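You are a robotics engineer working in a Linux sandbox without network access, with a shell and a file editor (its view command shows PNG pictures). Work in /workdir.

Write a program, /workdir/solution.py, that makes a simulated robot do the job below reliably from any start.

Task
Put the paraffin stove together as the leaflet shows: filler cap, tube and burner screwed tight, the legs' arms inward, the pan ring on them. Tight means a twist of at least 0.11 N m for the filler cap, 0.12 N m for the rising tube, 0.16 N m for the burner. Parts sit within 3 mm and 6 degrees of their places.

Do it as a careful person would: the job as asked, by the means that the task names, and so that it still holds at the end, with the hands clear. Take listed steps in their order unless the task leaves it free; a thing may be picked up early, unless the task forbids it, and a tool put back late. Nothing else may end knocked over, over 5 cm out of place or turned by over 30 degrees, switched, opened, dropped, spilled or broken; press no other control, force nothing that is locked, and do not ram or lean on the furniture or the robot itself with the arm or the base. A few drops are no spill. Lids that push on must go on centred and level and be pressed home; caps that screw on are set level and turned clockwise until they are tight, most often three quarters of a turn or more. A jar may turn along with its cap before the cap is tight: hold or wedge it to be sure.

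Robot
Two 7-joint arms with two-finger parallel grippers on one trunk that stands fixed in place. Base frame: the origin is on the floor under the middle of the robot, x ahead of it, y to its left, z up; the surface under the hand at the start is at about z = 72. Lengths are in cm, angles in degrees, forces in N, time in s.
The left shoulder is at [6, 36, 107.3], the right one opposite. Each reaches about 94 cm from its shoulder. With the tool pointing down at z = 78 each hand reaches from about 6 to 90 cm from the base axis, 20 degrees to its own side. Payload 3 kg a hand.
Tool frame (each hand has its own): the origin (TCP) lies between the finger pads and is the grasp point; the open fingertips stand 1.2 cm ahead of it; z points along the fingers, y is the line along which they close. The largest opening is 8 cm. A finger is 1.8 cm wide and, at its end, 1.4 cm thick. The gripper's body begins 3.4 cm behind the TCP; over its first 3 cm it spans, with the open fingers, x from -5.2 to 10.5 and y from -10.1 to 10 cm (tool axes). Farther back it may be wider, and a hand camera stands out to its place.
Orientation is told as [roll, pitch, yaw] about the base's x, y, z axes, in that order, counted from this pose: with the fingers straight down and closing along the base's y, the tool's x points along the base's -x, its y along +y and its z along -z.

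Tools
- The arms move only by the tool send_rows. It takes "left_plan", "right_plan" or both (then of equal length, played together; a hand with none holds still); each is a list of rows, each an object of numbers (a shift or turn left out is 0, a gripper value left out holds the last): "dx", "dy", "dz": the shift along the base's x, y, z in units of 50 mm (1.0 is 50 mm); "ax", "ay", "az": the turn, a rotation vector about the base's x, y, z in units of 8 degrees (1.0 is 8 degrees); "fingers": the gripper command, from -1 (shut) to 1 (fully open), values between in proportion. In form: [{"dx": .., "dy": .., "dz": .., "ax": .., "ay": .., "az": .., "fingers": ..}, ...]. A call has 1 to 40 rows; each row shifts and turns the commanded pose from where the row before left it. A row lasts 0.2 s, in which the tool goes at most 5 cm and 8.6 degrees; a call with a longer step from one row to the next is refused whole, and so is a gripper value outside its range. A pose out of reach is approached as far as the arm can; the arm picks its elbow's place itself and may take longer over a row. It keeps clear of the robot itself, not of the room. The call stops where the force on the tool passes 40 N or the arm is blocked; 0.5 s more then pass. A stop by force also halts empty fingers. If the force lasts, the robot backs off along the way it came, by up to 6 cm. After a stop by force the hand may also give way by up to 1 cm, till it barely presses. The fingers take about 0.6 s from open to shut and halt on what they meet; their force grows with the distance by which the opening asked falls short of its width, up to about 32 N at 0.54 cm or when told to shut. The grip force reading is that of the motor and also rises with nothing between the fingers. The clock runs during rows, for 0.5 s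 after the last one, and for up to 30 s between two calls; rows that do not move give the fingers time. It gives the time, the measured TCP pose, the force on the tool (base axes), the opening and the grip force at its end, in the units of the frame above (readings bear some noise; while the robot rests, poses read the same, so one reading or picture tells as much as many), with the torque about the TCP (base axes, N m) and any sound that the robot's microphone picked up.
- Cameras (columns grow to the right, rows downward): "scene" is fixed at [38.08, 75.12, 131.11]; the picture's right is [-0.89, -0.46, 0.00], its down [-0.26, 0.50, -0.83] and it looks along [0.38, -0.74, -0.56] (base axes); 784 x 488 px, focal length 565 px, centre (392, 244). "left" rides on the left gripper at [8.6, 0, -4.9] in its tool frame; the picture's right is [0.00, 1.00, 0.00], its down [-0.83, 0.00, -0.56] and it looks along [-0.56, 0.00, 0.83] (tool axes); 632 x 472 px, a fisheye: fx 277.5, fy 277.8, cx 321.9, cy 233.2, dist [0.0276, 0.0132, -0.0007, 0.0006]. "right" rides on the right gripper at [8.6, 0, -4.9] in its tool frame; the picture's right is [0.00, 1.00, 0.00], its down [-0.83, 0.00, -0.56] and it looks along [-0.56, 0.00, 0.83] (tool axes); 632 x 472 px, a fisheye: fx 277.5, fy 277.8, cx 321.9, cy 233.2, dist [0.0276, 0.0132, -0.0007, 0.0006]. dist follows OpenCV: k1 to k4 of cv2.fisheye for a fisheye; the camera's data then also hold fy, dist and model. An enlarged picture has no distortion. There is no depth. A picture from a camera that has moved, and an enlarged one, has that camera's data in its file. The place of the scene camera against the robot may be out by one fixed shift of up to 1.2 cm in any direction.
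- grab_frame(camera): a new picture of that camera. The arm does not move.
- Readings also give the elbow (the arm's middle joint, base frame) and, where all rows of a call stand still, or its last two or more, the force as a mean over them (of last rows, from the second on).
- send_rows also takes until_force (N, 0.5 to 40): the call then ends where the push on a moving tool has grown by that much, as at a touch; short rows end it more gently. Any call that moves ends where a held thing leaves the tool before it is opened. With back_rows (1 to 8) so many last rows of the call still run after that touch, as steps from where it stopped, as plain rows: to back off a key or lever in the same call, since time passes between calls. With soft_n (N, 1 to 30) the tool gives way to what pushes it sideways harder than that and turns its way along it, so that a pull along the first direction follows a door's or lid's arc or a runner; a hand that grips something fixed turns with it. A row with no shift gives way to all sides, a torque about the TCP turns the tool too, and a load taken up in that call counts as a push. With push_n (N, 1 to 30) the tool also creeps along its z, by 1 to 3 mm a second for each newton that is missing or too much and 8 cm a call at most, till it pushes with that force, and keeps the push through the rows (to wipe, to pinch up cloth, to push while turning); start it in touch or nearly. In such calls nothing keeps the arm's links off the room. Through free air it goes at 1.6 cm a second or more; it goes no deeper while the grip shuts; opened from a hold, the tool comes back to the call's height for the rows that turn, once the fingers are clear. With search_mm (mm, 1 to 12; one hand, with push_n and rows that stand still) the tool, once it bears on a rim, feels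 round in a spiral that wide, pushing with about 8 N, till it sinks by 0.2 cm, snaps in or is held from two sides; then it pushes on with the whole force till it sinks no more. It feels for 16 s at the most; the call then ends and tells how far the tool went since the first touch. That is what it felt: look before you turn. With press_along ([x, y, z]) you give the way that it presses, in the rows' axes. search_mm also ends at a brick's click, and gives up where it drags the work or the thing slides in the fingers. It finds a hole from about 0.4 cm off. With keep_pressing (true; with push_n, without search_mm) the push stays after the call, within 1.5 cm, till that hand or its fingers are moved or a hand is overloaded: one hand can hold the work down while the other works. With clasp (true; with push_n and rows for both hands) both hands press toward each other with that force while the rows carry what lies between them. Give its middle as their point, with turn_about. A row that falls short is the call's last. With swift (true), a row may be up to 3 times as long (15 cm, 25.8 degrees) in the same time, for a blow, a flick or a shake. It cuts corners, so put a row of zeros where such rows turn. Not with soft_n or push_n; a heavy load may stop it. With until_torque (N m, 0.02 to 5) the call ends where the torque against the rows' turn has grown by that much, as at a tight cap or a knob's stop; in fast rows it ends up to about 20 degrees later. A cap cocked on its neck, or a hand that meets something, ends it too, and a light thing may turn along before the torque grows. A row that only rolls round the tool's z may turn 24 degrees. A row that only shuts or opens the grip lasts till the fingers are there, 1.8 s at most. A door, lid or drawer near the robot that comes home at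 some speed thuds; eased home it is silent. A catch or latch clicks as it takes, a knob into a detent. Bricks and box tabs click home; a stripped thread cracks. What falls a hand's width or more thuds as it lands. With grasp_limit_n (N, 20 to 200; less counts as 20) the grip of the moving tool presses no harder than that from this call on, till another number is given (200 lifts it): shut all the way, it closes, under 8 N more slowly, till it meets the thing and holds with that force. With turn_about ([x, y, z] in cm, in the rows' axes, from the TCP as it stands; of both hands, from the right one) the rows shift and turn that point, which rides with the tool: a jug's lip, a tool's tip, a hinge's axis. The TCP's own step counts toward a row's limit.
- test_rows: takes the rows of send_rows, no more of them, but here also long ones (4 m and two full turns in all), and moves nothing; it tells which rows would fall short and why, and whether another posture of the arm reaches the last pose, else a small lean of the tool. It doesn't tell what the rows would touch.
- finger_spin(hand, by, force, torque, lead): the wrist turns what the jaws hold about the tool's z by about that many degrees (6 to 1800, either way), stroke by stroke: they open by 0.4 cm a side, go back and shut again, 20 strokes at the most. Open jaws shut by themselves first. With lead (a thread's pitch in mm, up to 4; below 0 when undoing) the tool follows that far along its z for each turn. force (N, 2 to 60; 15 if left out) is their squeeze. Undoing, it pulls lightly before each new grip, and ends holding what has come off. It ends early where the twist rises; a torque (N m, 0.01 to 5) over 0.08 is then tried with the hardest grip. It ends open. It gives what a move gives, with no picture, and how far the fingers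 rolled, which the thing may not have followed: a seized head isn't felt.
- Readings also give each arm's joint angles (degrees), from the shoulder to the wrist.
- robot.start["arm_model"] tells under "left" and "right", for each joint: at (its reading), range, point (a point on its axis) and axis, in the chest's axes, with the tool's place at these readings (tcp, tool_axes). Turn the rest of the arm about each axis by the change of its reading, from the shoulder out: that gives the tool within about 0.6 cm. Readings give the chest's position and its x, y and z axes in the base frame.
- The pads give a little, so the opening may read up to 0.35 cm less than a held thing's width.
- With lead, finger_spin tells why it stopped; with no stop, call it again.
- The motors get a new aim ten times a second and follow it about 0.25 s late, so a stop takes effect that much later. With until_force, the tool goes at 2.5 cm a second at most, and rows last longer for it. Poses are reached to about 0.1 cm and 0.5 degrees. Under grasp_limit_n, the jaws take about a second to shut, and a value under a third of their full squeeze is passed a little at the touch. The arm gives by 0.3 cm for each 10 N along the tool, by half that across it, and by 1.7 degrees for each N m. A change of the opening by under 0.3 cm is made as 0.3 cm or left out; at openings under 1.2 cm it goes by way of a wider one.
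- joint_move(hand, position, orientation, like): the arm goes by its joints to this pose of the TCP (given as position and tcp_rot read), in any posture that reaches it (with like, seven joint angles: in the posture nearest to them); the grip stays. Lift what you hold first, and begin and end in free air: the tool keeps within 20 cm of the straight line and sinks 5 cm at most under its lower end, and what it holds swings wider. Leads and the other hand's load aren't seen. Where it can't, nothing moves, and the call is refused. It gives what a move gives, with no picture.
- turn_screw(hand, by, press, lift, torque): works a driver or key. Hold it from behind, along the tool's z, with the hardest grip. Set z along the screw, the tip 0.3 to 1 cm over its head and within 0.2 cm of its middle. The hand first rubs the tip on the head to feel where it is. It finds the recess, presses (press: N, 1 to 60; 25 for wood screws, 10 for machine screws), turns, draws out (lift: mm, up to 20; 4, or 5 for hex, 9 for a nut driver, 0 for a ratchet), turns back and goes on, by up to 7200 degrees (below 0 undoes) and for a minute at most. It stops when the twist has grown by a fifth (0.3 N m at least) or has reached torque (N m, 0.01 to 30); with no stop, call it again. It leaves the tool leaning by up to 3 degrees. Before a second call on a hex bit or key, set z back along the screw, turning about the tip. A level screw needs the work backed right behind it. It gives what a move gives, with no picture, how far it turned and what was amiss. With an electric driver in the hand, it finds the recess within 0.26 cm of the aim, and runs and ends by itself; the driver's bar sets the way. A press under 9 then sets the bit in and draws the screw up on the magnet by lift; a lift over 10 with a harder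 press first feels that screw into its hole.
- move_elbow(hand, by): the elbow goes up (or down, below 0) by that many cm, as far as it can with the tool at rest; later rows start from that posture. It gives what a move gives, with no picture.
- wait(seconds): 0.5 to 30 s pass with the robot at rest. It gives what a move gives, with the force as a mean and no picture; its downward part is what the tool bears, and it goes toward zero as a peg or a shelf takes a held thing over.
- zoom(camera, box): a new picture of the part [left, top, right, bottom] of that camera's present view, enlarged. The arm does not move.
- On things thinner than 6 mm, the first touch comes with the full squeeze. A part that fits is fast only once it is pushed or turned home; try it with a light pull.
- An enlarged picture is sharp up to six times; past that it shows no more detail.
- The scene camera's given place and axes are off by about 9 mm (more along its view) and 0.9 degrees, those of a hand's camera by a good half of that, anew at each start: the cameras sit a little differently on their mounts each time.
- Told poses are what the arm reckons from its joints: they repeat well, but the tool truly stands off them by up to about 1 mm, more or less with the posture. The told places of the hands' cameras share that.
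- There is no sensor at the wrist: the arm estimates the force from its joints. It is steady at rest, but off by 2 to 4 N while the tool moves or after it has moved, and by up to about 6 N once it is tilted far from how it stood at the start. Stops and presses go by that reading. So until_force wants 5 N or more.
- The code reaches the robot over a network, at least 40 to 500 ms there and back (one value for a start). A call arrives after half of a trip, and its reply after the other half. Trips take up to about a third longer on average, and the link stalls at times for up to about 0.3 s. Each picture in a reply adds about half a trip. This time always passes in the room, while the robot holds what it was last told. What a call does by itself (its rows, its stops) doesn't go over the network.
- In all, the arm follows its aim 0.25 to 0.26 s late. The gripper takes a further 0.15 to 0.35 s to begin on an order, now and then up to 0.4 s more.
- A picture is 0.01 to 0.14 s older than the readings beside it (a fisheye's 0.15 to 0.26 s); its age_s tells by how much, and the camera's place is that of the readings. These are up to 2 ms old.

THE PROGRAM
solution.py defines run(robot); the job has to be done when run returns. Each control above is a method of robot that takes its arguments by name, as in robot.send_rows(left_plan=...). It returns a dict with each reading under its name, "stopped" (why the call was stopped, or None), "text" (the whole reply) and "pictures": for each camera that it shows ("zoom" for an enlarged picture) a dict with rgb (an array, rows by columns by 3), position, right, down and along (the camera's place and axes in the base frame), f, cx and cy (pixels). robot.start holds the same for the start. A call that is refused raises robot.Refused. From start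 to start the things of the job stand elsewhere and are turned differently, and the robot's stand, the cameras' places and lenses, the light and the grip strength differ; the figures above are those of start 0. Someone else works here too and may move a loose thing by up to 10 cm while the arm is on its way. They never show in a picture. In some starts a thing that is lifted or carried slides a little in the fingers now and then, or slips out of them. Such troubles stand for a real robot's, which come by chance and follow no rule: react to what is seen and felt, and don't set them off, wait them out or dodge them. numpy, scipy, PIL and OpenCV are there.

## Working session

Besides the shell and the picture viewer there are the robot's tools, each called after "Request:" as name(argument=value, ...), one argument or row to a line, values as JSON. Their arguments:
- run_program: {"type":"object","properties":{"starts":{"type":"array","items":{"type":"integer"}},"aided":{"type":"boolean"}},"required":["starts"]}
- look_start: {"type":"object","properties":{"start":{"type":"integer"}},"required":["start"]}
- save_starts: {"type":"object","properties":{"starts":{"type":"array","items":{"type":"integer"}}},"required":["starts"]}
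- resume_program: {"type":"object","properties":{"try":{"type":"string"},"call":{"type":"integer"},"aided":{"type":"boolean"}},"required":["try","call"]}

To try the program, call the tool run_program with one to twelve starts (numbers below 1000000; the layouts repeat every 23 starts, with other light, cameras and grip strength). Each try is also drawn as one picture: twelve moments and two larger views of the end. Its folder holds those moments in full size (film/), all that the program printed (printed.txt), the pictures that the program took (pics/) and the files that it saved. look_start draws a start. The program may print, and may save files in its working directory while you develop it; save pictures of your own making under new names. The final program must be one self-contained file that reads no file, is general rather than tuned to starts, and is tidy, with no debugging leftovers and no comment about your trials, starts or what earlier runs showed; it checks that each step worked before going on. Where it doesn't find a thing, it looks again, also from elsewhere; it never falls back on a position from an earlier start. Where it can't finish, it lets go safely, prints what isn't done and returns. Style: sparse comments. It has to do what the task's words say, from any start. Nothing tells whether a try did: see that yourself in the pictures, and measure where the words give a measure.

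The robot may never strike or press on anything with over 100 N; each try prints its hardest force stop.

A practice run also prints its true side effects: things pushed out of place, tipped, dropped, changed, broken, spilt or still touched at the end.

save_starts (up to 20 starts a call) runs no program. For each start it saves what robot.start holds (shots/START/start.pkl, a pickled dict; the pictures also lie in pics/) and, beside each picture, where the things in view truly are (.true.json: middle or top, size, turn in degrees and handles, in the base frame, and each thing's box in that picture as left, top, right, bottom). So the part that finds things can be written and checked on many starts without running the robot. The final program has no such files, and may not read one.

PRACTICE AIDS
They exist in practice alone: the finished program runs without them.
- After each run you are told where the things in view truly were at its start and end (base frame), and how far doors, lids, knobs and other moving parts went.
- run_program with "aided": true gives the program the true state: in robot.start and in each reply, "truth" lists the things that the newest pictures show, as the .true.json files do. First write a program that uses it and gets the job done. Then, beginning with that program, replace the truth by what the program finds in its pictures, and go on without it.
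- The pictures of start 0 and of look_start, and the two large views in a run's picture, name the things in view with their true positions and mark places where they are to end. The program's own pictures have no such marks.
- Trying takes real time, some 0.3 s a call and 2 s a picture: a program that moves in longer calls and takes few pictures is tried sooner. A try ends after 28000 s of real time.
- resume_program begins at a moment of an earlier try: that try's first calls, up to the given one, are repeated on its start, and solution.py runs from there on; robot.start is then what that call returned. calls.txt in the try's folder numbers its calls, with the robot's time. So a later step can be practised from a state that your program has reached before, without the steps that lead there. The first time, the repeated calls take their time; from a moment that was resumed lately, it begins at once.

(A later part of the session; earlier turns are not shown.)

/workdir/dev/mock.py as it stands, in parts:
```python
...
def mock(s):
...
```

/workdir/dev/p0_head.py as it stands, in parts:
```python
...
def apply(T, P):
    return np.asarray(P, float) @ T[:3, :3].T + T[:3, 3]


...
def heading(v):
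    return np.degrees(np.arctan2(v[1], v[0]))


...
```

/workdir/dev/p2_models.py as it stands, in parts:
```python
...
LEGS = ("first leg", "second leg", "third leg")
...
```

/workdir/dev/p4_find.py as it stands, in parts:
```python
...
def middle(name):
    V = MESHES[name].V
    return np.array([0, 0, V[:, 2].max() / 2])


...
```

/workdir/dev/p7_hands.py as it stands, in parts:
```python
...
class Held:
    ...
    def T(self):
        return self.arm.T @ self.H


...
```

```bash
cd /workdir/dev && cat p8_job.py p9_run.py; cat mk.sh dbg.py e11.py ed.py
```

```text
# ---------------------------------------------------------------- the job

PITCH = {"filler cap": 0.15, "rising tube": 0.125, "burner": 0.125}
PRESS = {"filler cap": 9, "rising tube": 10, "burner": 13}
GRIP_HEIGHT = {"filler cap": 1.45, "rising tube": 2.55, "burner": 3.0}
STROKE = 240
FOOTPRINT = ([((0, 0, 0), 6.2)] + [(S[:3, 3], 1.0) for S in SOCKETS]
             + [(apply(flat(0, 0, 0, 30), (r, 0, 0)), 1.1) for r in (7, 8.6)])


class Job(Hands):
    def __init__(self, robot):
        super().__init__(robot)
        self.tight, self.work_place, self.bad_places = set(), None, []

    def undone(self):
        return [name for name in ORDER if name not in (self.tight if name in SCREWED else self.mounted)]

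    # the tank's place

    def work_places(self):
        """Poses for the tank with their costs and the small things in the way, the best first."""
        tank, todo = self.loose["tank"], self.undone()
        x, y, turn = (a.ravel() for a in np.meshgrid(np.arange(58, 84.0), np.arange(-16, 34.0), (0, -20, 20, -45, 45)))
        moves = np.vstack([np.zeros(3), np.column_stack([x - tank[0, 3], y - tank[1, 3], turn])])

        def at(point, share=1.0):
            a = np.radians(heading(tank[:3, 0]) + share * moves[:, 2])
            offset = np.column_stack([np.cos(a), np.sin(a)]) * point[0] + np.column_stack([-np.sin(a), np.cos(a)]) * point[1]
            return tank[:2, 3] + share * moves[:, :2] + offset

        cost = norm(moves[:, :2], axis=1) / 15 + abs(moves[:, 2]) / 90 + moves.any(1)
        nearest_leg = min((self.loose[leg][:3, 3] for leg in LEGS if leg in self.loose), key=norm, default=None)
        sockets = iter(inv(tank) @ S for S in self.seats(LEGS[0]))
        tall = [apply(self.loose[leg], MESHES[leg].cloud) for leg in LEGS if leg in self.loose]
        tall = cKDTree(np.concatenate(tall + [np.zeros((1, 3))])[:, :2])
        for name in todo:
            seat = at(next(sockets)[:3, 3] if name in LEGS else SEATS[name])
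            source = nearest_leg if name in LEGS else self.poses()[name][:3, 3]
            if name in SCREWED:
                cost += np.minimum(*(np.where(strain(side, seat) < 4.5, strain(side, seat) ** 2 / 12, 50)
                                     + strain(side, source) ** 2 / 100 for side in SHOULDERS))
                cost += 50 * (tall.query(seat)[0] < SPIN_RADIUS)
            else:
                cost += np.minimum(*(strain(side, seat) ** 2 / 70 + strain(side, source) ** 2 / 50 for side in SHOULDERS))
        cost += 50 * (self.margin()[cells(at((0, 0)))] < 9.5) * moves.any(1)
        for T in self.bad_places:
            cost += 20 * (norm(at((0, 0)) - T[:2, 3], axis=1) < 4)
        blocked = {}
        for name, T in self.loose.items():
            if name != "tank":
                cloud = apply(T, MESHES[name].cloud)
                tree = cKDTree(cloud[cloud[:, 2] < TABLE + 9][::2, :2])
                gaps = [np.min([tree.query(at(c, share), distance_upper_bound=10)[0] - r for c, r in FOOTPRINT], 0)
                        for share in np.linspace(0, 1, 9)]
                blocked[name] = moves.any(1) & ((np.min(gaps, 0) < min(0.7, gaps[0][0] - 0.1)) | (gaps[-1] < 1.5))
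                cost += blocked[name] * (50 if name in LEGS or name == "holder" else 0.4 if T[2, 2] < 0.5 else 1.6)
        for _ in range(10):
            k = cost.argmin()
            if cost[k] < 50:
                yield nudged(tank, np.r_[moves[k, :2], 0, 0, 0, moves[k, 2]]), [name for name in blocked if blocked[name][k]]
            cost[norm((moves - moves[k]) * (1, 1, 0.1), axis=1) < 2.5] = np.inf

    def place_tank(self):
        """Takes one step toward having the tank where the hands can work on it."""
        tank = self.loose["tank"]
        for goal, in_the_way in self.work_places():
            if norm(goal - tank) < 0.01:
                self.work_place = goal[:3, 3]
                return
            slide = [nudged(tank, share * np.r_[goal[:3, 3] - tank[:3, 3], rotvec(goal[:3, :3] @ tank[:3, :3].T)])
                     for share in np.linspace(0, 1, 7)]
            room = self.room("tank", *self.mounted, *in_the_way)
            riders = [apply(T, MESHES[name].cloud) for name, T in self.mounted.items()]
            for plan in plans("tank", tank, [goal], room, TILTS[:11], riders)[:6]:
                arm, boxes = self.arms[plan.side], hand_boxes(plan.width + 0.6)
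                if (all(room.cost(plan.side, T @ plan.grip, boxes) < np.inf for T in slide)
                        and self.reaches(arm, *(T @ plan.grip for T in slide[::3]))):
                    if not in_the_way:
                        return self.drag_tank(plan)
                    if self.shift(in_the_way[0], np.concatenate([apply(T, MESHES["tank"].cloud[::5]) for T in slide])):
                        return
                    break
        self.work_place = tank[:3, 3]

    def drag_tank(self, plan):
        if self.take("tank", plan):
            arm = self.held.arm
            try:
                arm.go(shifted(plan.goal, EZ * 0.05) @ inv(self.held.H), step=0.8, turn=3, until_force=18)
            finally:
                self.loose["tank"] = flat(*self.held.T[:2, 3], TABLE, heading(self.held.T[:3, 0]))
                self.release(arm)
            self.scan(plan.goal[:2, 3], arm=arm)
            if "tank" in self.loose and norm((self.loose["tank"] - plan.goal)[:3, 3]) < 1:
                self.work_place = plan.goal[:3, 3]

    # screwing

    def spinner(self, name):
        """An arm that can turn a part through a whole stroke at its seat."""
        room, boxes = self.room(name), hand_boxes(BITES[name][1] + 0.8)
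        point = self.seats(name)[0][:3, 3] + EZ * (GRIP_HEIGHT[name] + 0.1)
        for side in sorted(self.arms, key=lambda side: wrist(side, point, -EZ)[0]):
            stroke = [with_roll(side, point, -EZ, ROLL_RANGE[side][1] - 20 - a) for a in range(0, STROKE + 31, 10)]
            if all(room.cost(side, T, boxes) < np.inf for T in stroke):
                return self.arms[side]
        return None

    def gauge(self, arm, name):
        """Sees how a part stands on its stud; returns how far it has yet to go down, or None if that can't be seen."""
        tank = self.loose["tank"]
        found, score = fit(MESHES["tank"], tank, [arm.look(self.seats(name)[0][:3, 3] - EZ, 5.5)],
                           (0.3, 0.3, 0.06, 0, 0, 0.7), self.blockers(arm, "tank"), 0.45)
        if score < 0.45:
            self.withdraw(arm)
            self.forget("tank")
            raise Trouble("the tank isn't where it was")
        self.loose["tank"] = found
        T, seat = self.poses()[name], self.seats(name)[0]
        view, blockers = arm.look(apply(T, middle(name)), extent(name) + 0.8), self.blockers(arm, name)
        T, score = max((fit(MESHES[name], shifted(T, EZ * up) @ flat(0, 0, 0, turn), [view], (0.02, 0.02, 0.2, 0, 0, 8), blockers)
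                        for up in (-0.2, -0.08, 0.05) for turn in (0, 15)), key=second)
        if score < 0.5:
            return None
        self.mounted[name] = flat(*SEATS[name][:2], T[2, 3] - found[2, 3], heading((inv(found) @ T)[:3, 0]))
        return T[2, 3] - seat[2, 3]

    def twist(self, arm, name, turn):
        """Turns the gripped part clockwise under a push; returns how far the tank went along."""
        rows = int(np.ceil(abs(turn) / (5 if abs(turn) <= 30 else 15)))
        poses = [nudged(arm.aim, np.r_[0, 0, 0, 0, 0, -turn * k / rows]) for k in range(rows + 1)]
        stopped = arm.follow(poses[:1] + poses, push_n=PRESS[name])
        arm.aim = pose((*poses[-1][:2, 3], arm.T[2, 3]), poses[-1][:3, :3]) if not stopped else arm.T
        tank, part, view = self.loose["tank"], self.poses()[name], arm.frame()
        blockers = [arm.blockers(), MESHES[name].faces_at(part)]
        found = max((fit(MESHES["tank"], turned(tank, part[:3, 3], -EZ * a), [view], (0.15, 0.15, 0.06, 0, 0, 3), blockers)
                     for a in np.linspace(0, turn, int(abs(turn) / 6) + 1)), key=second)[0]
        along = wrap(heading(tank[:3, 0]) - heading(found[:3, 0]))
        if abs(along) > 1 or norm((found - tank)[:2, 3]) > 0.15:
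            self.loose["tank"] = found
        self.mounted[name] = self.mounted[name] @ flat(0, 0, 0, along - turn)
        return along

    def screw(self, arm, name):
        """Turns a part down its thread till the tank, pressed onto the table, turns along or the hardest grip slips."""
        opening, resistance, slips, turn_left = BITES[name][1] + 0.8, 0.0, 0, (THREAD[name] / PITCH[name] + 3) * 360

        def grip_pose(above=0.0):
            T = self.poses()[name]
            G = with_roll(arm.side, T[:3, 3] + EZ * (GRIP_HEIGHT[name] + above), -EZ, ROLL_RANGE[arm.side][1] - 35)
            return nudged(G, np.r_[0, 0, 0, 0, 0, wrap(heading(T[:3, 0]) - heading(G[:3, 0]), 30)])

        def resists():
            return resistance >= 12 or slips >= 3 or turn_left <= 0

        self.travel(arm, grip_pose(4), opening)
        self.gauge(arm, name)
        for _ in range(16):
            arm.go(grip_pose(), step=0.5, turn=20)
            free = ((self.gauge(arm, name) or 0) - 0.08) / PITCH[name] * 360
            arm.go(grip_pose())
            arm.settle(grip_pose())
            arm.grip(0, grasp_limit_n=200)
            stroke = STROKE if abs(arm.opening - BITES[name][1]) < 0.4 else 0
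            while stroke and not resists():
                turn = min(stroke, 120 if free > 120 and resistance < 2 else 24)
                along = self.twist(arm, name, turn)
                stroke, free, turn_left = stroke - turn, free - turn, turn_left - turn
                resistance = max(along, resistance + along - 1.5, 0)
                if abs(apply(inv(arm.T), self.poses()[name][:3, 3])[0]) > 0.4:
                    stroke, slips = 0, slips + (free < 480)
            arm.go(shifted(arm.aim, EZ * 0.03 * max(arm.reading("force")[2] - 2, 0)))
            arm.grip(opening)
            if resists():
                break
        gap = self.gauge(arm, name)
        self.withdraw(arm)
        if not resists() or (gap or 0) > 0.2:
            raise Trouble(f"the {name} didn't come tight")
        self.tight.add(name)

    # the whole

    def step(self):
        """Does the next thing that the assembly needs."""
        self.check_hold()
        self.free_fingers()
        if self.held:
            return self.deliver()
        if self.missing():
            return self.survey()
        name = self.undone()[0]
        if name in LEGS:
            name = min((leg for leg in LEGS if leg in self.loose), key=lambda leg: self.loose[leg][0, 3])
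        if self.work_place is None or norm(self.work_place - self.loose["tank"][:3, 3]) > 3:
            return self.place_tank()
        arm = self.spinner(name) if name in SCREWED else None
        if arm and name in self.mounted:
            return self.screw(arm, name)
        if arm or name not in SCREWED:
            plan = self.choose(name, self.resting_seats(name), STEEP if name == "pan ring" else TILTS)
            if plan:
                return self.take(name, plan, "tank")
            if self.shift(name):
                return None
        self.work_place = None
        self.bad_places.append(self.loose["tank"])
        raise Trouble(f"there is no way to fit the {name} from here")

    def calibrate(self):
        for arm in self.arms.values():
            if arm.calibrate() < 0.7:
                self.park(arm)
                arm.calibrate()

    def put_aside(self):
        if self.held:
            self.held.base, self.held.tries = None, 1
            self.deliver()

    def put_down_here(self):
        if self.held:
            arm = self.held.arm
            arm.go(shifted(arm.aim, -EZ * (self.held.T[2, 3] - TABLE)), step=0.4, until_force=8)
            self.release(arm)


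def attempt(action, *arguments):
    """Runs one action; False if it went wrong."""
    try:
        action(*arguments)
    except Exception as trouble:
        print(f"{type(trouble).__name__}: {trouble}")
        return False
    return True


def run(robot):
    job = Job(robot)
    attempt(job.calibrate)
    setbacks = steps = 0
    while job.undone() and setbacks < 16 and steps < 60 and job.rounds < 12:
        before = len(job.undone())
        setbacks += not attempt(job.step)
        steps += 1
        if len(job.undone()) < before:
            setbacks = steps = 0
    for action in (job.check_hold, job.put_aside, job.put_down_here, job.free_fingers):
        attempt(action)
    for arm in job.arms.values():
        attempt(job.park, arm)
    print("Not done: " + ", ".join(job.undone()) if job.undone() else "The stove is assembled.")
cd /workdir/dev; cat p0_head.py p1_vision.py p2_models.py p3_arm.py p4_find.py p5_plan.py p6_bench.py p7_hands.py p8_job.py p9_run.py "$@" > ../solution.py; python3 -c "exec(open('/workdir/solution.py').read())"
import pickle
from PIL import Image
np.set_printoptions(precision=3,suppress=True,linewidth=170)
def save(name,view,arm=None,items=(),blockers=(),mesh=None):
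    d=dict(view.picture); d['T']=view.T
    if arm is not None: d['tool']=arm.T; d['opening']=arm.opening
    d['items']=[(n,T) for n,T in items]; d['blockers']=[np.float32(x) for x in blockers]
    pickle.dump(d,open(name+'.pkl','wb'))
    im=view.rgb.copy()
    for n,T in items:
        p=Probe(mesh or MESHES[n],T,view,3,blockers)
        if len(p.P):
            st,pl=p.peaks(); q=(st*np.exp(-.5*(pl/1.5)**2)).max(1)
            for uv,s in zip(p.uv,q): cv2.circle(im,tuple(np.rint(uv*16).astype(int)),14,(0,255,0) if s>.4 else (255,0,0),-1,cv2.LINE_AA,4)
    Image.fromarray(im).save(name+'.png')
def show(a,tag=''):
    L=a.readings; h=a.side
    print(tag,'t',L['time_s'],'p',L[h+'_position'],'rot',L[h+'_tcp_rot'],'F',L[h+'_force'],'T',L[h+'_ft_torque'],'open',L[h+'_opening'],'gf',L[h+'_grasp_force'],'q7',L[h+'_joint angles'][6])
def extra(reply):
    return [l for l in reply['text'].split('\n') if not l.startswith(('left_','right_','chest','time_s'))]
def truth(readings,name): return [t for t in readings['truth'] if t['name']==name]
def tank_truth(t):
    T=flat(t['centre'][0],t['centre'][1],72,t['yaw']); return T@pose((-.64,-.85,0))
def down(p,yaw=0): return pose(p,rot(EZ*yaw)@DOWN)
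import time
NM={'inner cap':'inner burner cap','outer cap':'outer burner cap','tank':'stove tank','holder':'leg holder',**dict.fromkeys(LEGS,'stove leg')}
RD={}
def true_of(name,T):
    off={'tank':(.64,.85,4),**dict.fromkeys(LEGS,(-1.45,0,8))}.get(name,middle(name))
    p=apply(T,off); c=[t for t in RD['r'].get('truth',[]) if t['name']==NM.get(name,name)]
    if not c: return None
    t=min(c,key=lambda t:norm(t['centre']-p)); return t,p-t['centre']
def err(name,T):
    r=true_of(name,T)
    if r is None: return ''
    t,e=r; s='e(%d,%d,%d)'%tuple(np.rint(e*10))
    if name in LEGS or name=='tank': s+='y%.0f'%wrap(heading(T[:3,0])-t['yaw'])
    return s
def report(b):
    print('; '.join(f"{n.split()[0]} {err(n,T)}" for n,T in b.poses().items()))
_fit=fit; FITS=[]
def fit(mesh,T,views,spread,blockers=(),search=0.0):
    r=_fit(mesh,T,views,spread,blockers,search); FITS.append((mesh,views,blockers,r)); del FITS[:-150]; return r
def snap(tag,k=-1):
    mesh,views,bl,(T,s)=FITS[k]; n=([n for n,m in MESHES.items() if m.V is mesh.V]+['tank'])[0]
    for i,v in enumerate(views): save(f"{tag}{'_%d'%i if i else ''}",v,None,[(n,T)],bl,mesh)
def setup(b):
    RD['r']=b.arms['left'].readings
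    class D(dict):
        def __setitem__(s,n,T):
            ks=[k for k,f in enumerate(FITS) if f[3][0] is T]
            if ks and RD.get('verbose',1):
                print(f"  {n} {FITS[ks[-1]][3][1]:.2f} {err(n,T)}",end=''); RD['n']=RD.get('n',0)+1; snap(f"s{RD['n']:03d}_{n.split()[0]}",ks[-1])
            dict.__setitem__(s,n,T)
    b.loose=D(b.loose)

import glob,os
def rel(name):
    t={t['name']:t for t in RD['r'].get('truth',[])}
    if 'stove tank' not in t or NM.get(name,name) not in t: return ''
    a,b=t['stove tank'],t[NM.get(name,name)]
    return f"[y{a['yaw']:.0f} foot{b['foot_top_z'][0]} t{b['tilt']} r{wrap(b['yaw']-a['yaw']):.0f}]"
def checkpoint(b):
    d={k:(dict(v) if isinstance(v,dict) else v) for k,v in b.__dict__.items() if not callable(v) and k not in('arms','held')}
    d['held']=b.held and dict(b.held.__dict__,arm=b.held.arm.side)
    d['arms']={s:(a.mount,a.aim) for s,a in b.arms.items()}
    d['where']=RD['r']['left_position']+RD['r']['right_position']
    pickle.dump(d,open(f"ck_{RD['r']['time_s']:.1f}.pkl",'wb'))
def restore(b,start):
    c=[(abs(float(f.split('ck_')[1][:-4])-start['time_s']),-os.path.getmtime(f),f) for f in glob.glob('/workdir/runs/*/ck_*.pkl')]
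    for _,_,f in sorted(c)[:30]:
        d=pickle.load(open(f,'rb'))
        if norm(np.array(d['where'])-np.array(list(start['left_position'])+list(start['right_position'])))<.3: break
    else: raise SystemExit('no checkpoint')
    for s,(m,aim) in d.pop('arms').items(): b.arms[s].mount,b.arms[s].aim=m,aim
    h=d.pop('held'); d.pop('where')
    for k,v in d.items():
        if k=='loose': dict.update(b.loose,v)
        else: setattr(b,k,v)
    if h: b.held=Held.__new__(Held); b.held.__dict__.update(h,arm=b.arms[h['arm']])
def trace(b):
    def hook(n,after):
        f=getattr(b,n)
        def g(*a,**k):
            RD['f0']=len(FITS) and FITS[-1]; RD['H']=b.held and b.held.H.copy()
            r=f(*a,**k); after(r,*a,**k); return r
        setattr(b,n,g)
    def num(): RD['n']=RD.get('n',0)+1; return f"s{RD['n']:03d}"
    def P(s): print(s,end='')
    def took(r,name,p,*a):
        a=b.arms[p.side]; P(f"\n[{RD['r']['time_s']:.0f}] {name[:6]} {p.side[0]} c{p.cost:.0f} {angle((p.start@p.grip)[:3,2],-EZ):.0f}/{angle((p.goal@p.grip)[:3,2],-EZ):.0f}>{p.goal[0,3]:.0f},{p.goal[1,3]:.0f},{p.goal[2,3]:.0f}"+(f" L{max(f[3][1] for f in FITS[-5:] if f[1] is FITS[-1][1])*100:.0f}"+(f" F{a.squeeze:.0f}" if name=='filler cap' else f" w{a.opening*100:.0f}/{a.squeeze:.0f}" if name in LEGS else '') if r else ' False'))
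    hook('take',took)
    def measured(r):
        h=b.held; k=[i for i,f in enumerate(FITS) if f[3][0] is h.H][-1]; d=inv(RD['H'])@h.H; p=apply(inv(RD['H']),(0,0,0))
        P(f" H{FITS[k][3][1]*100:.0f}"+(e if any(c in (e:=err(h.name,h.T)) for c in '23456789') else '')+(f" d{norm(apply(h.H,p)):.1f}/{norm(rotvec(d)):.0f}" if norm(apply(h.H,p))>.25 or norm(rotvec(d))>2.5 else '')); snap(num()+'_held',k)
    hook('measure',measured)
    hook('lower',lambda r,*a,**k: abs(r)>.1 and P(f" gap{r:.2f}"))
    hook('sight',lambda r,*a: (P(f" S{FITS[-1][3][1]*100:.0f}{'w' if FITS[-1][0].focus[1]>5 else ''}"),snap(num()+'_sight')))
    def confirmed(r,arm,name,goal,base,sure):
        k=max(range(-5,0),key=lambda k:FITS[k][3][1] if FITS[k][1] is FITS[-1][1] else 0); T,q=FITS[k][3]; o=inv(goal)@T
        if r or sure<.7: P(f" C{q*100:.0f}"+(f" {norm(o[:2,3]):.2f},{o[2,3]:.2f},{angle(o[:3,2],EZ):.0f}" if norm(o[:3,3])>.17 or angle(o[:3,2],EZ)>3.5 else '')+('' if name in b.mounted else ' LOOSE')); snap(num()+'_put',k)
    hook('find_on',confirmed)
    hook('gauge',lambda r,arm,name: P(f" {r*100:.0f}" if r is not None else ' g?'))
    hook('twist',lambda r,arm,name,turn: (abs(r)>1.5 and P(f" a{r:.0f}"+(f"/{turn}" if turn!=24 else '')), abs(x:=apply(inv(arm.T),b.poses()[name][:3,3])[0])>.3 and P(f"x{x*10:.0f}")))
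    def clung(r):
        T,q=max((f[3] for f in FITS[-5:]),key=second); h=b.held
        P(f" {'CLING' if r else 'k'}{q*100:.0f}y{apply(inv(h.arm.T)@T,inv(h.H)[:3,3])[1]:.1f}")
    hook('clings',clung)
    f0=b.forget
    def forget(n): P(f" -{n[:6]}"); f0(n)
    b.forget=forget
_follow=Arm.follow
def follow(self,poses,opening=None,**o):
    s=_follow(self,poses,opening,**o)
    x=[l for l in extra(self.readings) if any(w in l for w in ('sound','hear','click','crack','thud'))]
    if x: print(' SOUND',x,end='')
    if s and o.get('until_force',99)>=10: print(f" STOP[{self.readings['time_s']:.0f}] {s.split(': ',1)[-1][:26]} left{np.round(poses[-1][:3,3]-self.T[:3,3],1)}",end='')
    return s
Arm.follow=follow

import traceback
_init=Job.__init__
def init(b,robot):
    _init(b,robot); setup(b); trace(b); RD['verbose']=0; RD['b']=b
    if robot.start['time_s']>0: restore(b,robot.start); b.calibrate=lambda: None
    step=b.step
    def st(): checkpoint(b); return step()
    b.step=st
Job.__init__=init
def attempt(action,*a):
    try: action(*a)
    except Exception as t:
        print(f"\nTROUBLE[{RD['r']['time_s']:.0f}]",str(t).split(': ',1)[-1][:50],end='')
        if not isinstance(t,Trouble): traceback.print_exc(-3)
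        RD['bad']=RD.get('bad',0)+1
        if FITS: snap(f"trouble{RD['bad']}")
        if RD['bad']>RD.get('patience',9): RD['b'].rounds=99
        return False
    return True
_run=run
def run(robot):
    _run(robot); b=RD['b']
    if 'truth' in RD['r'] and 'tank' in b.loose:
        a=b.arms['left']; b.travel(a,view_pose(b.loose['tank'][:3,3]+EZ*10,36,55,0),8,TABLE+24); v=a.look(b.loose['tank'][:3,3]+EZ*9,12); save('zfinal',v)
        th=RD['r']['truth']; t=truth(RD['r'],'stove tank')
        if t:
            T=tank_truth(t[0]); out=[]
            for x in th:
                n={v:k for k,v in NM.items()}.get(x['name'],x['name']); p=apply(inv(T),x['centre'])
                if n in LEGS:
                    S=min(SOCKETS,key=lambda S:norm(S[:2,3]-p[:2])); e=apply(inv(S),p)-(-1.45,0,8); out.append('leg(%d,%d,%d)'%tuple(np.rint(e*10))+f"t{x['tilt']}")
                elif n in SEATS:
                    e=p-SEATS[n]-middle(n)
                    if norm(e)>0.17 or x['tilt']>0 or n=='pan ring': out.append(n[:3]+'(%d,%d,%d)'%tuple(np.rint(e*10))+f"t{x['tilt']}")
            print('TRUE',' '.join(out))
        b.park(a)
def sub(f,a,b):
    s=open(f).read(); assert s.count(a)==1,(f,a[:80],s.count(a)); open(f,'w').write(s.replace(a,b))
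```

View /workdir/runs/044_start8/p1.png

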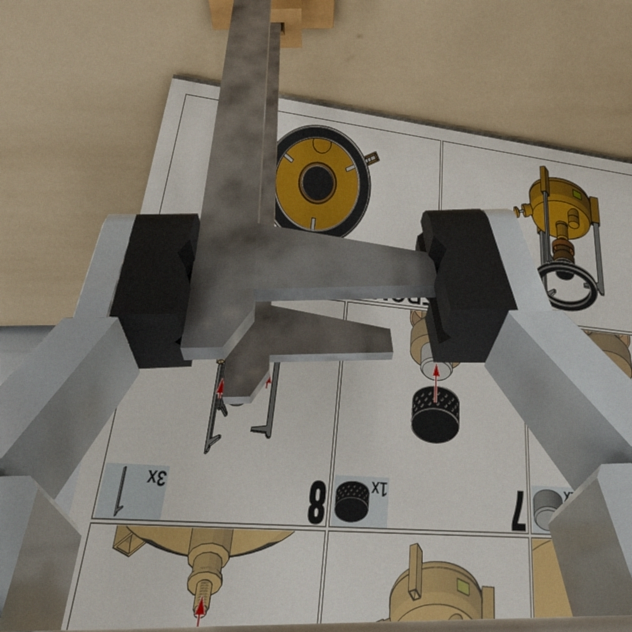

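View /workdir/runs/044_start8/p2.png

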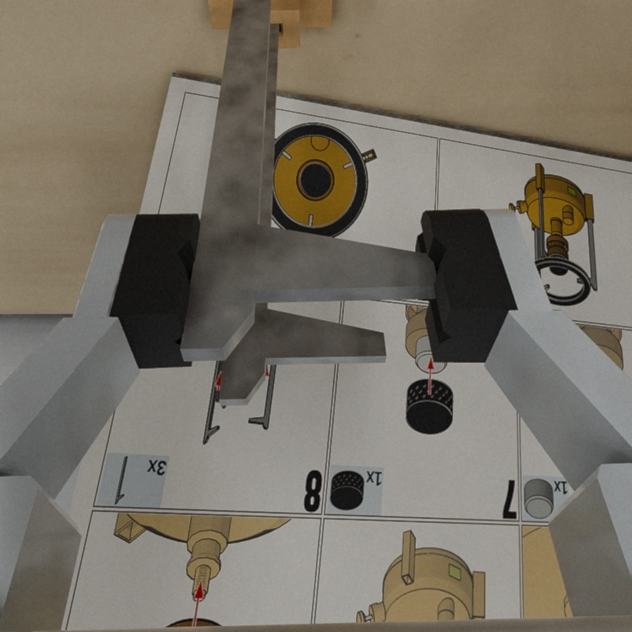

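```bash
cd /workdir/dev && cat e13.py; ls ../runs | tail -30; for d in ../runs/044*; do echo $d; cat $d/printed.txt | head -40; done
```

```text
def legz(T):
    c=apply(T,(-1.45,0,8)); return min(truth(RD['r'],'stove leg'),key=lambda t:norm(t['centre']-c))
rng=np.random.default_rng(1)
def cycle(b,arm,name,grip,limit,noise,lift=1.0):
    T=b.loose[name]; pick=T@grip
    arm.go(shifted(pick,-5*pick[:3,2]),opening=5.5,step=2)
    T,s=b.locate(arm,name,T,pick[:3,3]); b.loose[name]=T; pick=T@grip@pose(rng.uniform(-1,1,3)*noise*.15,rot(rng.uniform(-1,1,3)*noise*2))
    arm.go(pick,step=1.0); arm.settle(pick)
    arm.grip(0,grasp_limit_n=limit); w=arm.opening
    arm.go(shifted(arm.aim,T[:3,2]*lift),step=.7); w2=arm.opening
    RD['k']=RD.get('k',0)+1
    if RD['k']<3: Image.fromarray(arm.look(arm.T[:3,3],4).rgb).save(f"p{RD['k']}.png")
    arm.grip(4.8); arm.look(arm.T[:3,3],3); up=legz(T)['centre'][2]-80.8
    print(f" {w*100:.0f}/{w2*100:.0f}"+(f"STUCK" if up>.25 else ''),end='')
    arm.go(shifted(arm.aim,-5*arm.aim[:3,2]),step=2)
    return up<=.25
def run(robot):
    b=Job(robot); name='second leg'; arm=b.arms['right']; T=b.loose[name]
    grips=[flat(-1.45,0,15.25,a)@pose(R=DOWN) for a in (90,270)]
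    grip=min(grips,key=lambda g:abs(roll_of('right',T@g))); pick=T@grip
    b.travel(arm,shifted(pick,-5*pick[:3,2]),5.5,TABLE+22)
    for n,limit,noise,tilt in ((4,200,0,0),(16,200,1,0),(6,20,1,0),(6,200,1,26)):
        print('\n',limit,noise,tilt,end=':')
        for i in range(n):
            if not cycle(b,arm,name,grip@pose(R=rot(EY*tilt)),limit,noise): return
024_start4
024_start5
024_start6
024_start8
025_start8
026_start8
027_start8
028_start8
029_start8
030_start8
031_start8
032_start8
033_start8
034_start8
035_start8
036_start8
037_start8
038_start8
039_start8
040_start8
041_start8
042_start10
042_start11
042_start26
042_start27
042_start28
042_start29
042_start9
043_start8
044_start8
../runs/044_start8

 200 0 0: 381/384 384/384 384/384 384/384
 200 1 0: 384/384 386/386 381/381 386/386 386/386 389/389 386/386 389/389 381/381 381/381 384/384 381/381 0/0 381/384 384/384 381/381
 20 1 0: 386/386 386/386 386/386 389/389 386/386 0/0
 200 1 26:Traceback (most recent call last):
  File "<frozen runpy>", line 203, in _run_module_as_main
  File "<frozen runpy>", line 88, in _run_code
  File "solution.py", line 1889, in run
    if not cycle(b,arm,name,grip@pose(R=rot(EY*tilt)),limit,noise): return
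           ~~~~~^^^^^^^^^^^^^^^^^^^^^^^^^^^^^^^^^^^^^^^^^^^^^^^^^^
  File "solution.py", line 1872, in cycle
    arm.go(pick,step=1.0); arm.settle(pick)
                           ~~~~~~~~~~^^^^^^
  File "solution.py", line 508, in settle
    self.follow([nudged(self.aim, 0.8 * miss)])
    ~~~~~~~~~~~^^^^^^^^^^^^^^^^^^^^^^^^^^^^^^^^
  File "solution.py", line 1822, in follow
    s=_follow(self,poses,opening,**o)
  File "solution.py", line 468, in follow
    stopped = self.call("send_rows", **{f"{self.side}_plan": self.rows(part, opening)}, **options)["stopped"]
              ~~~~~~~~~^^^^^^^^^^^^^^^^^^^^^^^^^^^^^^^^^^^^^^^^^^^^^^^^^^^^^^^^^^^^^^^^^^^^^^^^^^^
  File "solution.py", line 450, in call
    reply = getattr(self.robot, name)(**arguments)
           ~~~~~~~~~~~~^^
Refused: row 1 steps farther than a row can; nothing moved
```

```bash
cd /workdir/dev && ls; ls ../shots 2>/dev/null; for d in ../runs/*; do n=$(ls $d/ck_*.pkl 2>/dev/null | wc -l); [ $n -gt 5 ] && echo -n "$(basename $d):$n "; done; echo; cat mock.py | head -80; cat t5.py; nproc; free -g; df -h /workdir | tail -1
```

```text
ba.py
dbg.py
devtools.py
dims_f.py
dims_l.py
dims_p.py
dims_p2.py
dims_t.py
e1.py
e10.py
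e11.py
e12.py
e13.py
e2.py
e3.py
e4.py
e5.py
e6.py
e7.py
e8.py
e9.py
ed.py
lay.py
lib0.py
mk.sh
mock.py
mont.py
old
p0_head.py
p1_vision.py
p2_models.py
p3_arm.py
p4_find.py
p5_plan.py
p6_bench.py
p7_hands.py
p8_job.py
p9_run.py
rp.py
t1.py
t2.py
t3.py
t4.py
t5.py
tri.py
0
1
10
11
2
3
4
5
6
7
8
9
017_start7:9 018_start7:6 019_start7:29 021_start0:21 022_start0:6 023_start1:32 023_start2:28 023_start3:40 024_start4:33 024_start5:34 024_start6:30 024_start8:35 041_start8:12 042_start10:14 042_start11:35 042_start26:33 042_start27:30 042_start28:42 042_start29:31 042_start9:36 
import json,glob,time,sys
for f in sorted(glob.glob('/workdir/dev/p[0-9]_*.py')): exec(open(f).read())
np.set_printoptions(precision=2,suppress=True,linewidth=170)
NM={'inner burner cap':'inner cap','outer burner cap':'outer cap','stove tank':'tank','leg holder':'holder'}
class A:
    def __init__(s,side): s.side=side
    def can_reach(s,*a): return True
def mock(s):
    th={}
    for f in glob.glob(f'/workdir/shots/{s}/pics/*.true.json'):
        for t in json.load(open(f))['things']: th[(t['name'],tuple(t['centre']))]=t
    j=Job.__new__(Job); j.loose={}; j.mounted={}; j.held=None; j.arms={k:A(k) for k in SHOULDERS}; legs=iter(LEGS); j.tight=set()
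    for t in th.values():
        n=NM.get(t['name'],t['name']); T=flat(*t['centre'][:2],72,t['yaw'])
        if n=='stove leg': n=next(legs); T=T@pose((1.45,0,.8))
        if n=='tank': T=T@pose((-.64,-.85,0))
        if n=='rising tube': T=resting(n,rot(EZ*t['yaw'])@LYING,*t['centre'][:2])
        if n in THINGS: j.loose[n]=T
    if 'holder' not in j.loose: j.loose['holder']=flat(72.4,-18.6,72,-98)
    x0=min(T[0,3] for T in j.loose.values()); x0=min(x0-3.5,58)
    j.bare=(GRID[...,0]>x0)&(GRID[...,1]<52); j.leaflet=(1,flat(x0+40,5,72)); j.tank_ready=False
    return j
exec(open('mock.py').read())
for s in range(12):
    j=mock(s); t0=time.time(); g,way=next(j.work_places()); t1=time.time()
    print(s,j.loose['tank'][:2,3],'->',g[:2,3],round(wrap(heading(g[:3,0])-heading(j.loose['tank'][:3,0]))),way,f'{t1-t0:.1f}s',end=' ')
    j.loose['tank']=g
    for n in way: del j.loose[n]
    for n in ORDER:
        if n not in j.loose and n not in LEGS: j.mounted[n]=pose(SEATS[n]); continue
        if n in LEGS: n=min((l for l in LEGS if l in j.loose),key=lambda l:j.loose[l][0,3]) 
        t0=time.time(); p=j.choose(n,j.seats(n))
        print(n[:3]+(f":{p.side[0]}{angle((p.start@p.grip)[:3,2],-EZ):.0f}/{p.cost:.0f}" if p else ':NONE'),end=' ')
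        j.mounted[n]=inv(g)@(p.goal if p else j.seats(n)[0]); del j.loose[n]
    print(f'{time.time()-t0:.1f}s')
2
               total        used        free      shared  buff/cache   available
Mem:               3           0           3           0           0           3
Swap:              0           0           0
/dev/vda        252G  5.8G   76G   8% /
```

```bash
cd /workdir/dev && cat > t6.py <<'E'
exec(open('mock.py').read())
for s in range(12):
    j=mock(s)
    print(s,' '.join(f"{n.split()[0][:4]}({apply(T,middle(n))[0]:.0f},{apply(T,middle(n))[1]:.0f}"+(f",y{heading(T[:3,0]):.0f}" if n in('holder','tank') else f",a{heading(T[:3,2]):.0f}" if abs(T[2,2])<.5 else '')+')' for n,T in j.loose.items() if n not in LEGS))
E
python3 t6.py
```

```text
0 tank(78,6,y-3) pan(88,-18) spir(89,18) inne(65,32) oute(80,41) fill(82,35) risi(69,41,a-38) burn(70,25) hold(69,-9,y-119)
1 tank(84,8,y163) pan(73,-25) spir(86,31) inne(76,21) oute(67,22) fill(58,10) risi(66,45,a-166) burn(60,3) hold(71,-8,y-82)
2 tank(79,4,y19) pan(85,-27) spir(78,22) inne(87,28) oute(72,24) fill(63,16) risi(65,28,a-117) burn(72,32) hold(78,-13,y-80)
3 tank(76,7,y-91) pan(72,-27) spir(62,35) inne(87,37) oute(69,21) fill(62,11) risi(82,30,a49) burn(64,2) hold(79,-7,y-92)
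4 tank(80,7,y-88) pan(79,-20) spir(87,45) inne(80,18) oute(75,44) fill(69,26) risi(74,20,a-129) burn(79,32) hold(81,-7,y-83)
5 tank(80,9,y14) pan(79,-24) spir(87,45) inne(86,27) oute(80,23) fill(81,32) risi(65,16,a75) burn(76,49) hold(75,-7,y-120)
6 tank(80,4,y46) pan(69,-32) spir(60,9) inne(66,16) oute(82,20) fill(60,-3) risi(63,32,a40) burn(68,23) hold(68,-19,y-84)
7 tank(71,8,y-27) pan(72,-26) spir(69,31) inne(59,22) oute(81,44) fill(72,40) risi(76,27,a82) burn(63,40) hold(77,-8,y-78)
8 tank(76,7,y-112) pan(66,-25) spir(62,-3) inne(78,24) oute(62,39) fill(79,19) risi(82,44,a-54) burn(62,16) hold(79,-9,y-89)
9 tank(78,-3,y35) pan(76,-42) spir(66,19) inne(74,30) oute(64,7) fill(63,-1) risi(63,28,a10) burn(84,17) hold(75,-22,y-70)
10 tank(65,1,y-82) pan(78,-35) spir(88,8) inne(62,29) oute(88,24) fill(68,18) risi(80,-2,a129) burn(80,20) hold(72,-19,y-98)
11 tank(84,8,y-77) pan(76,-28) spir(63,36) inne(61,29) oute(76,25) fill(65,20) risi(81,40,a152) burn(70,13) hold(65,-5,y-86)
```

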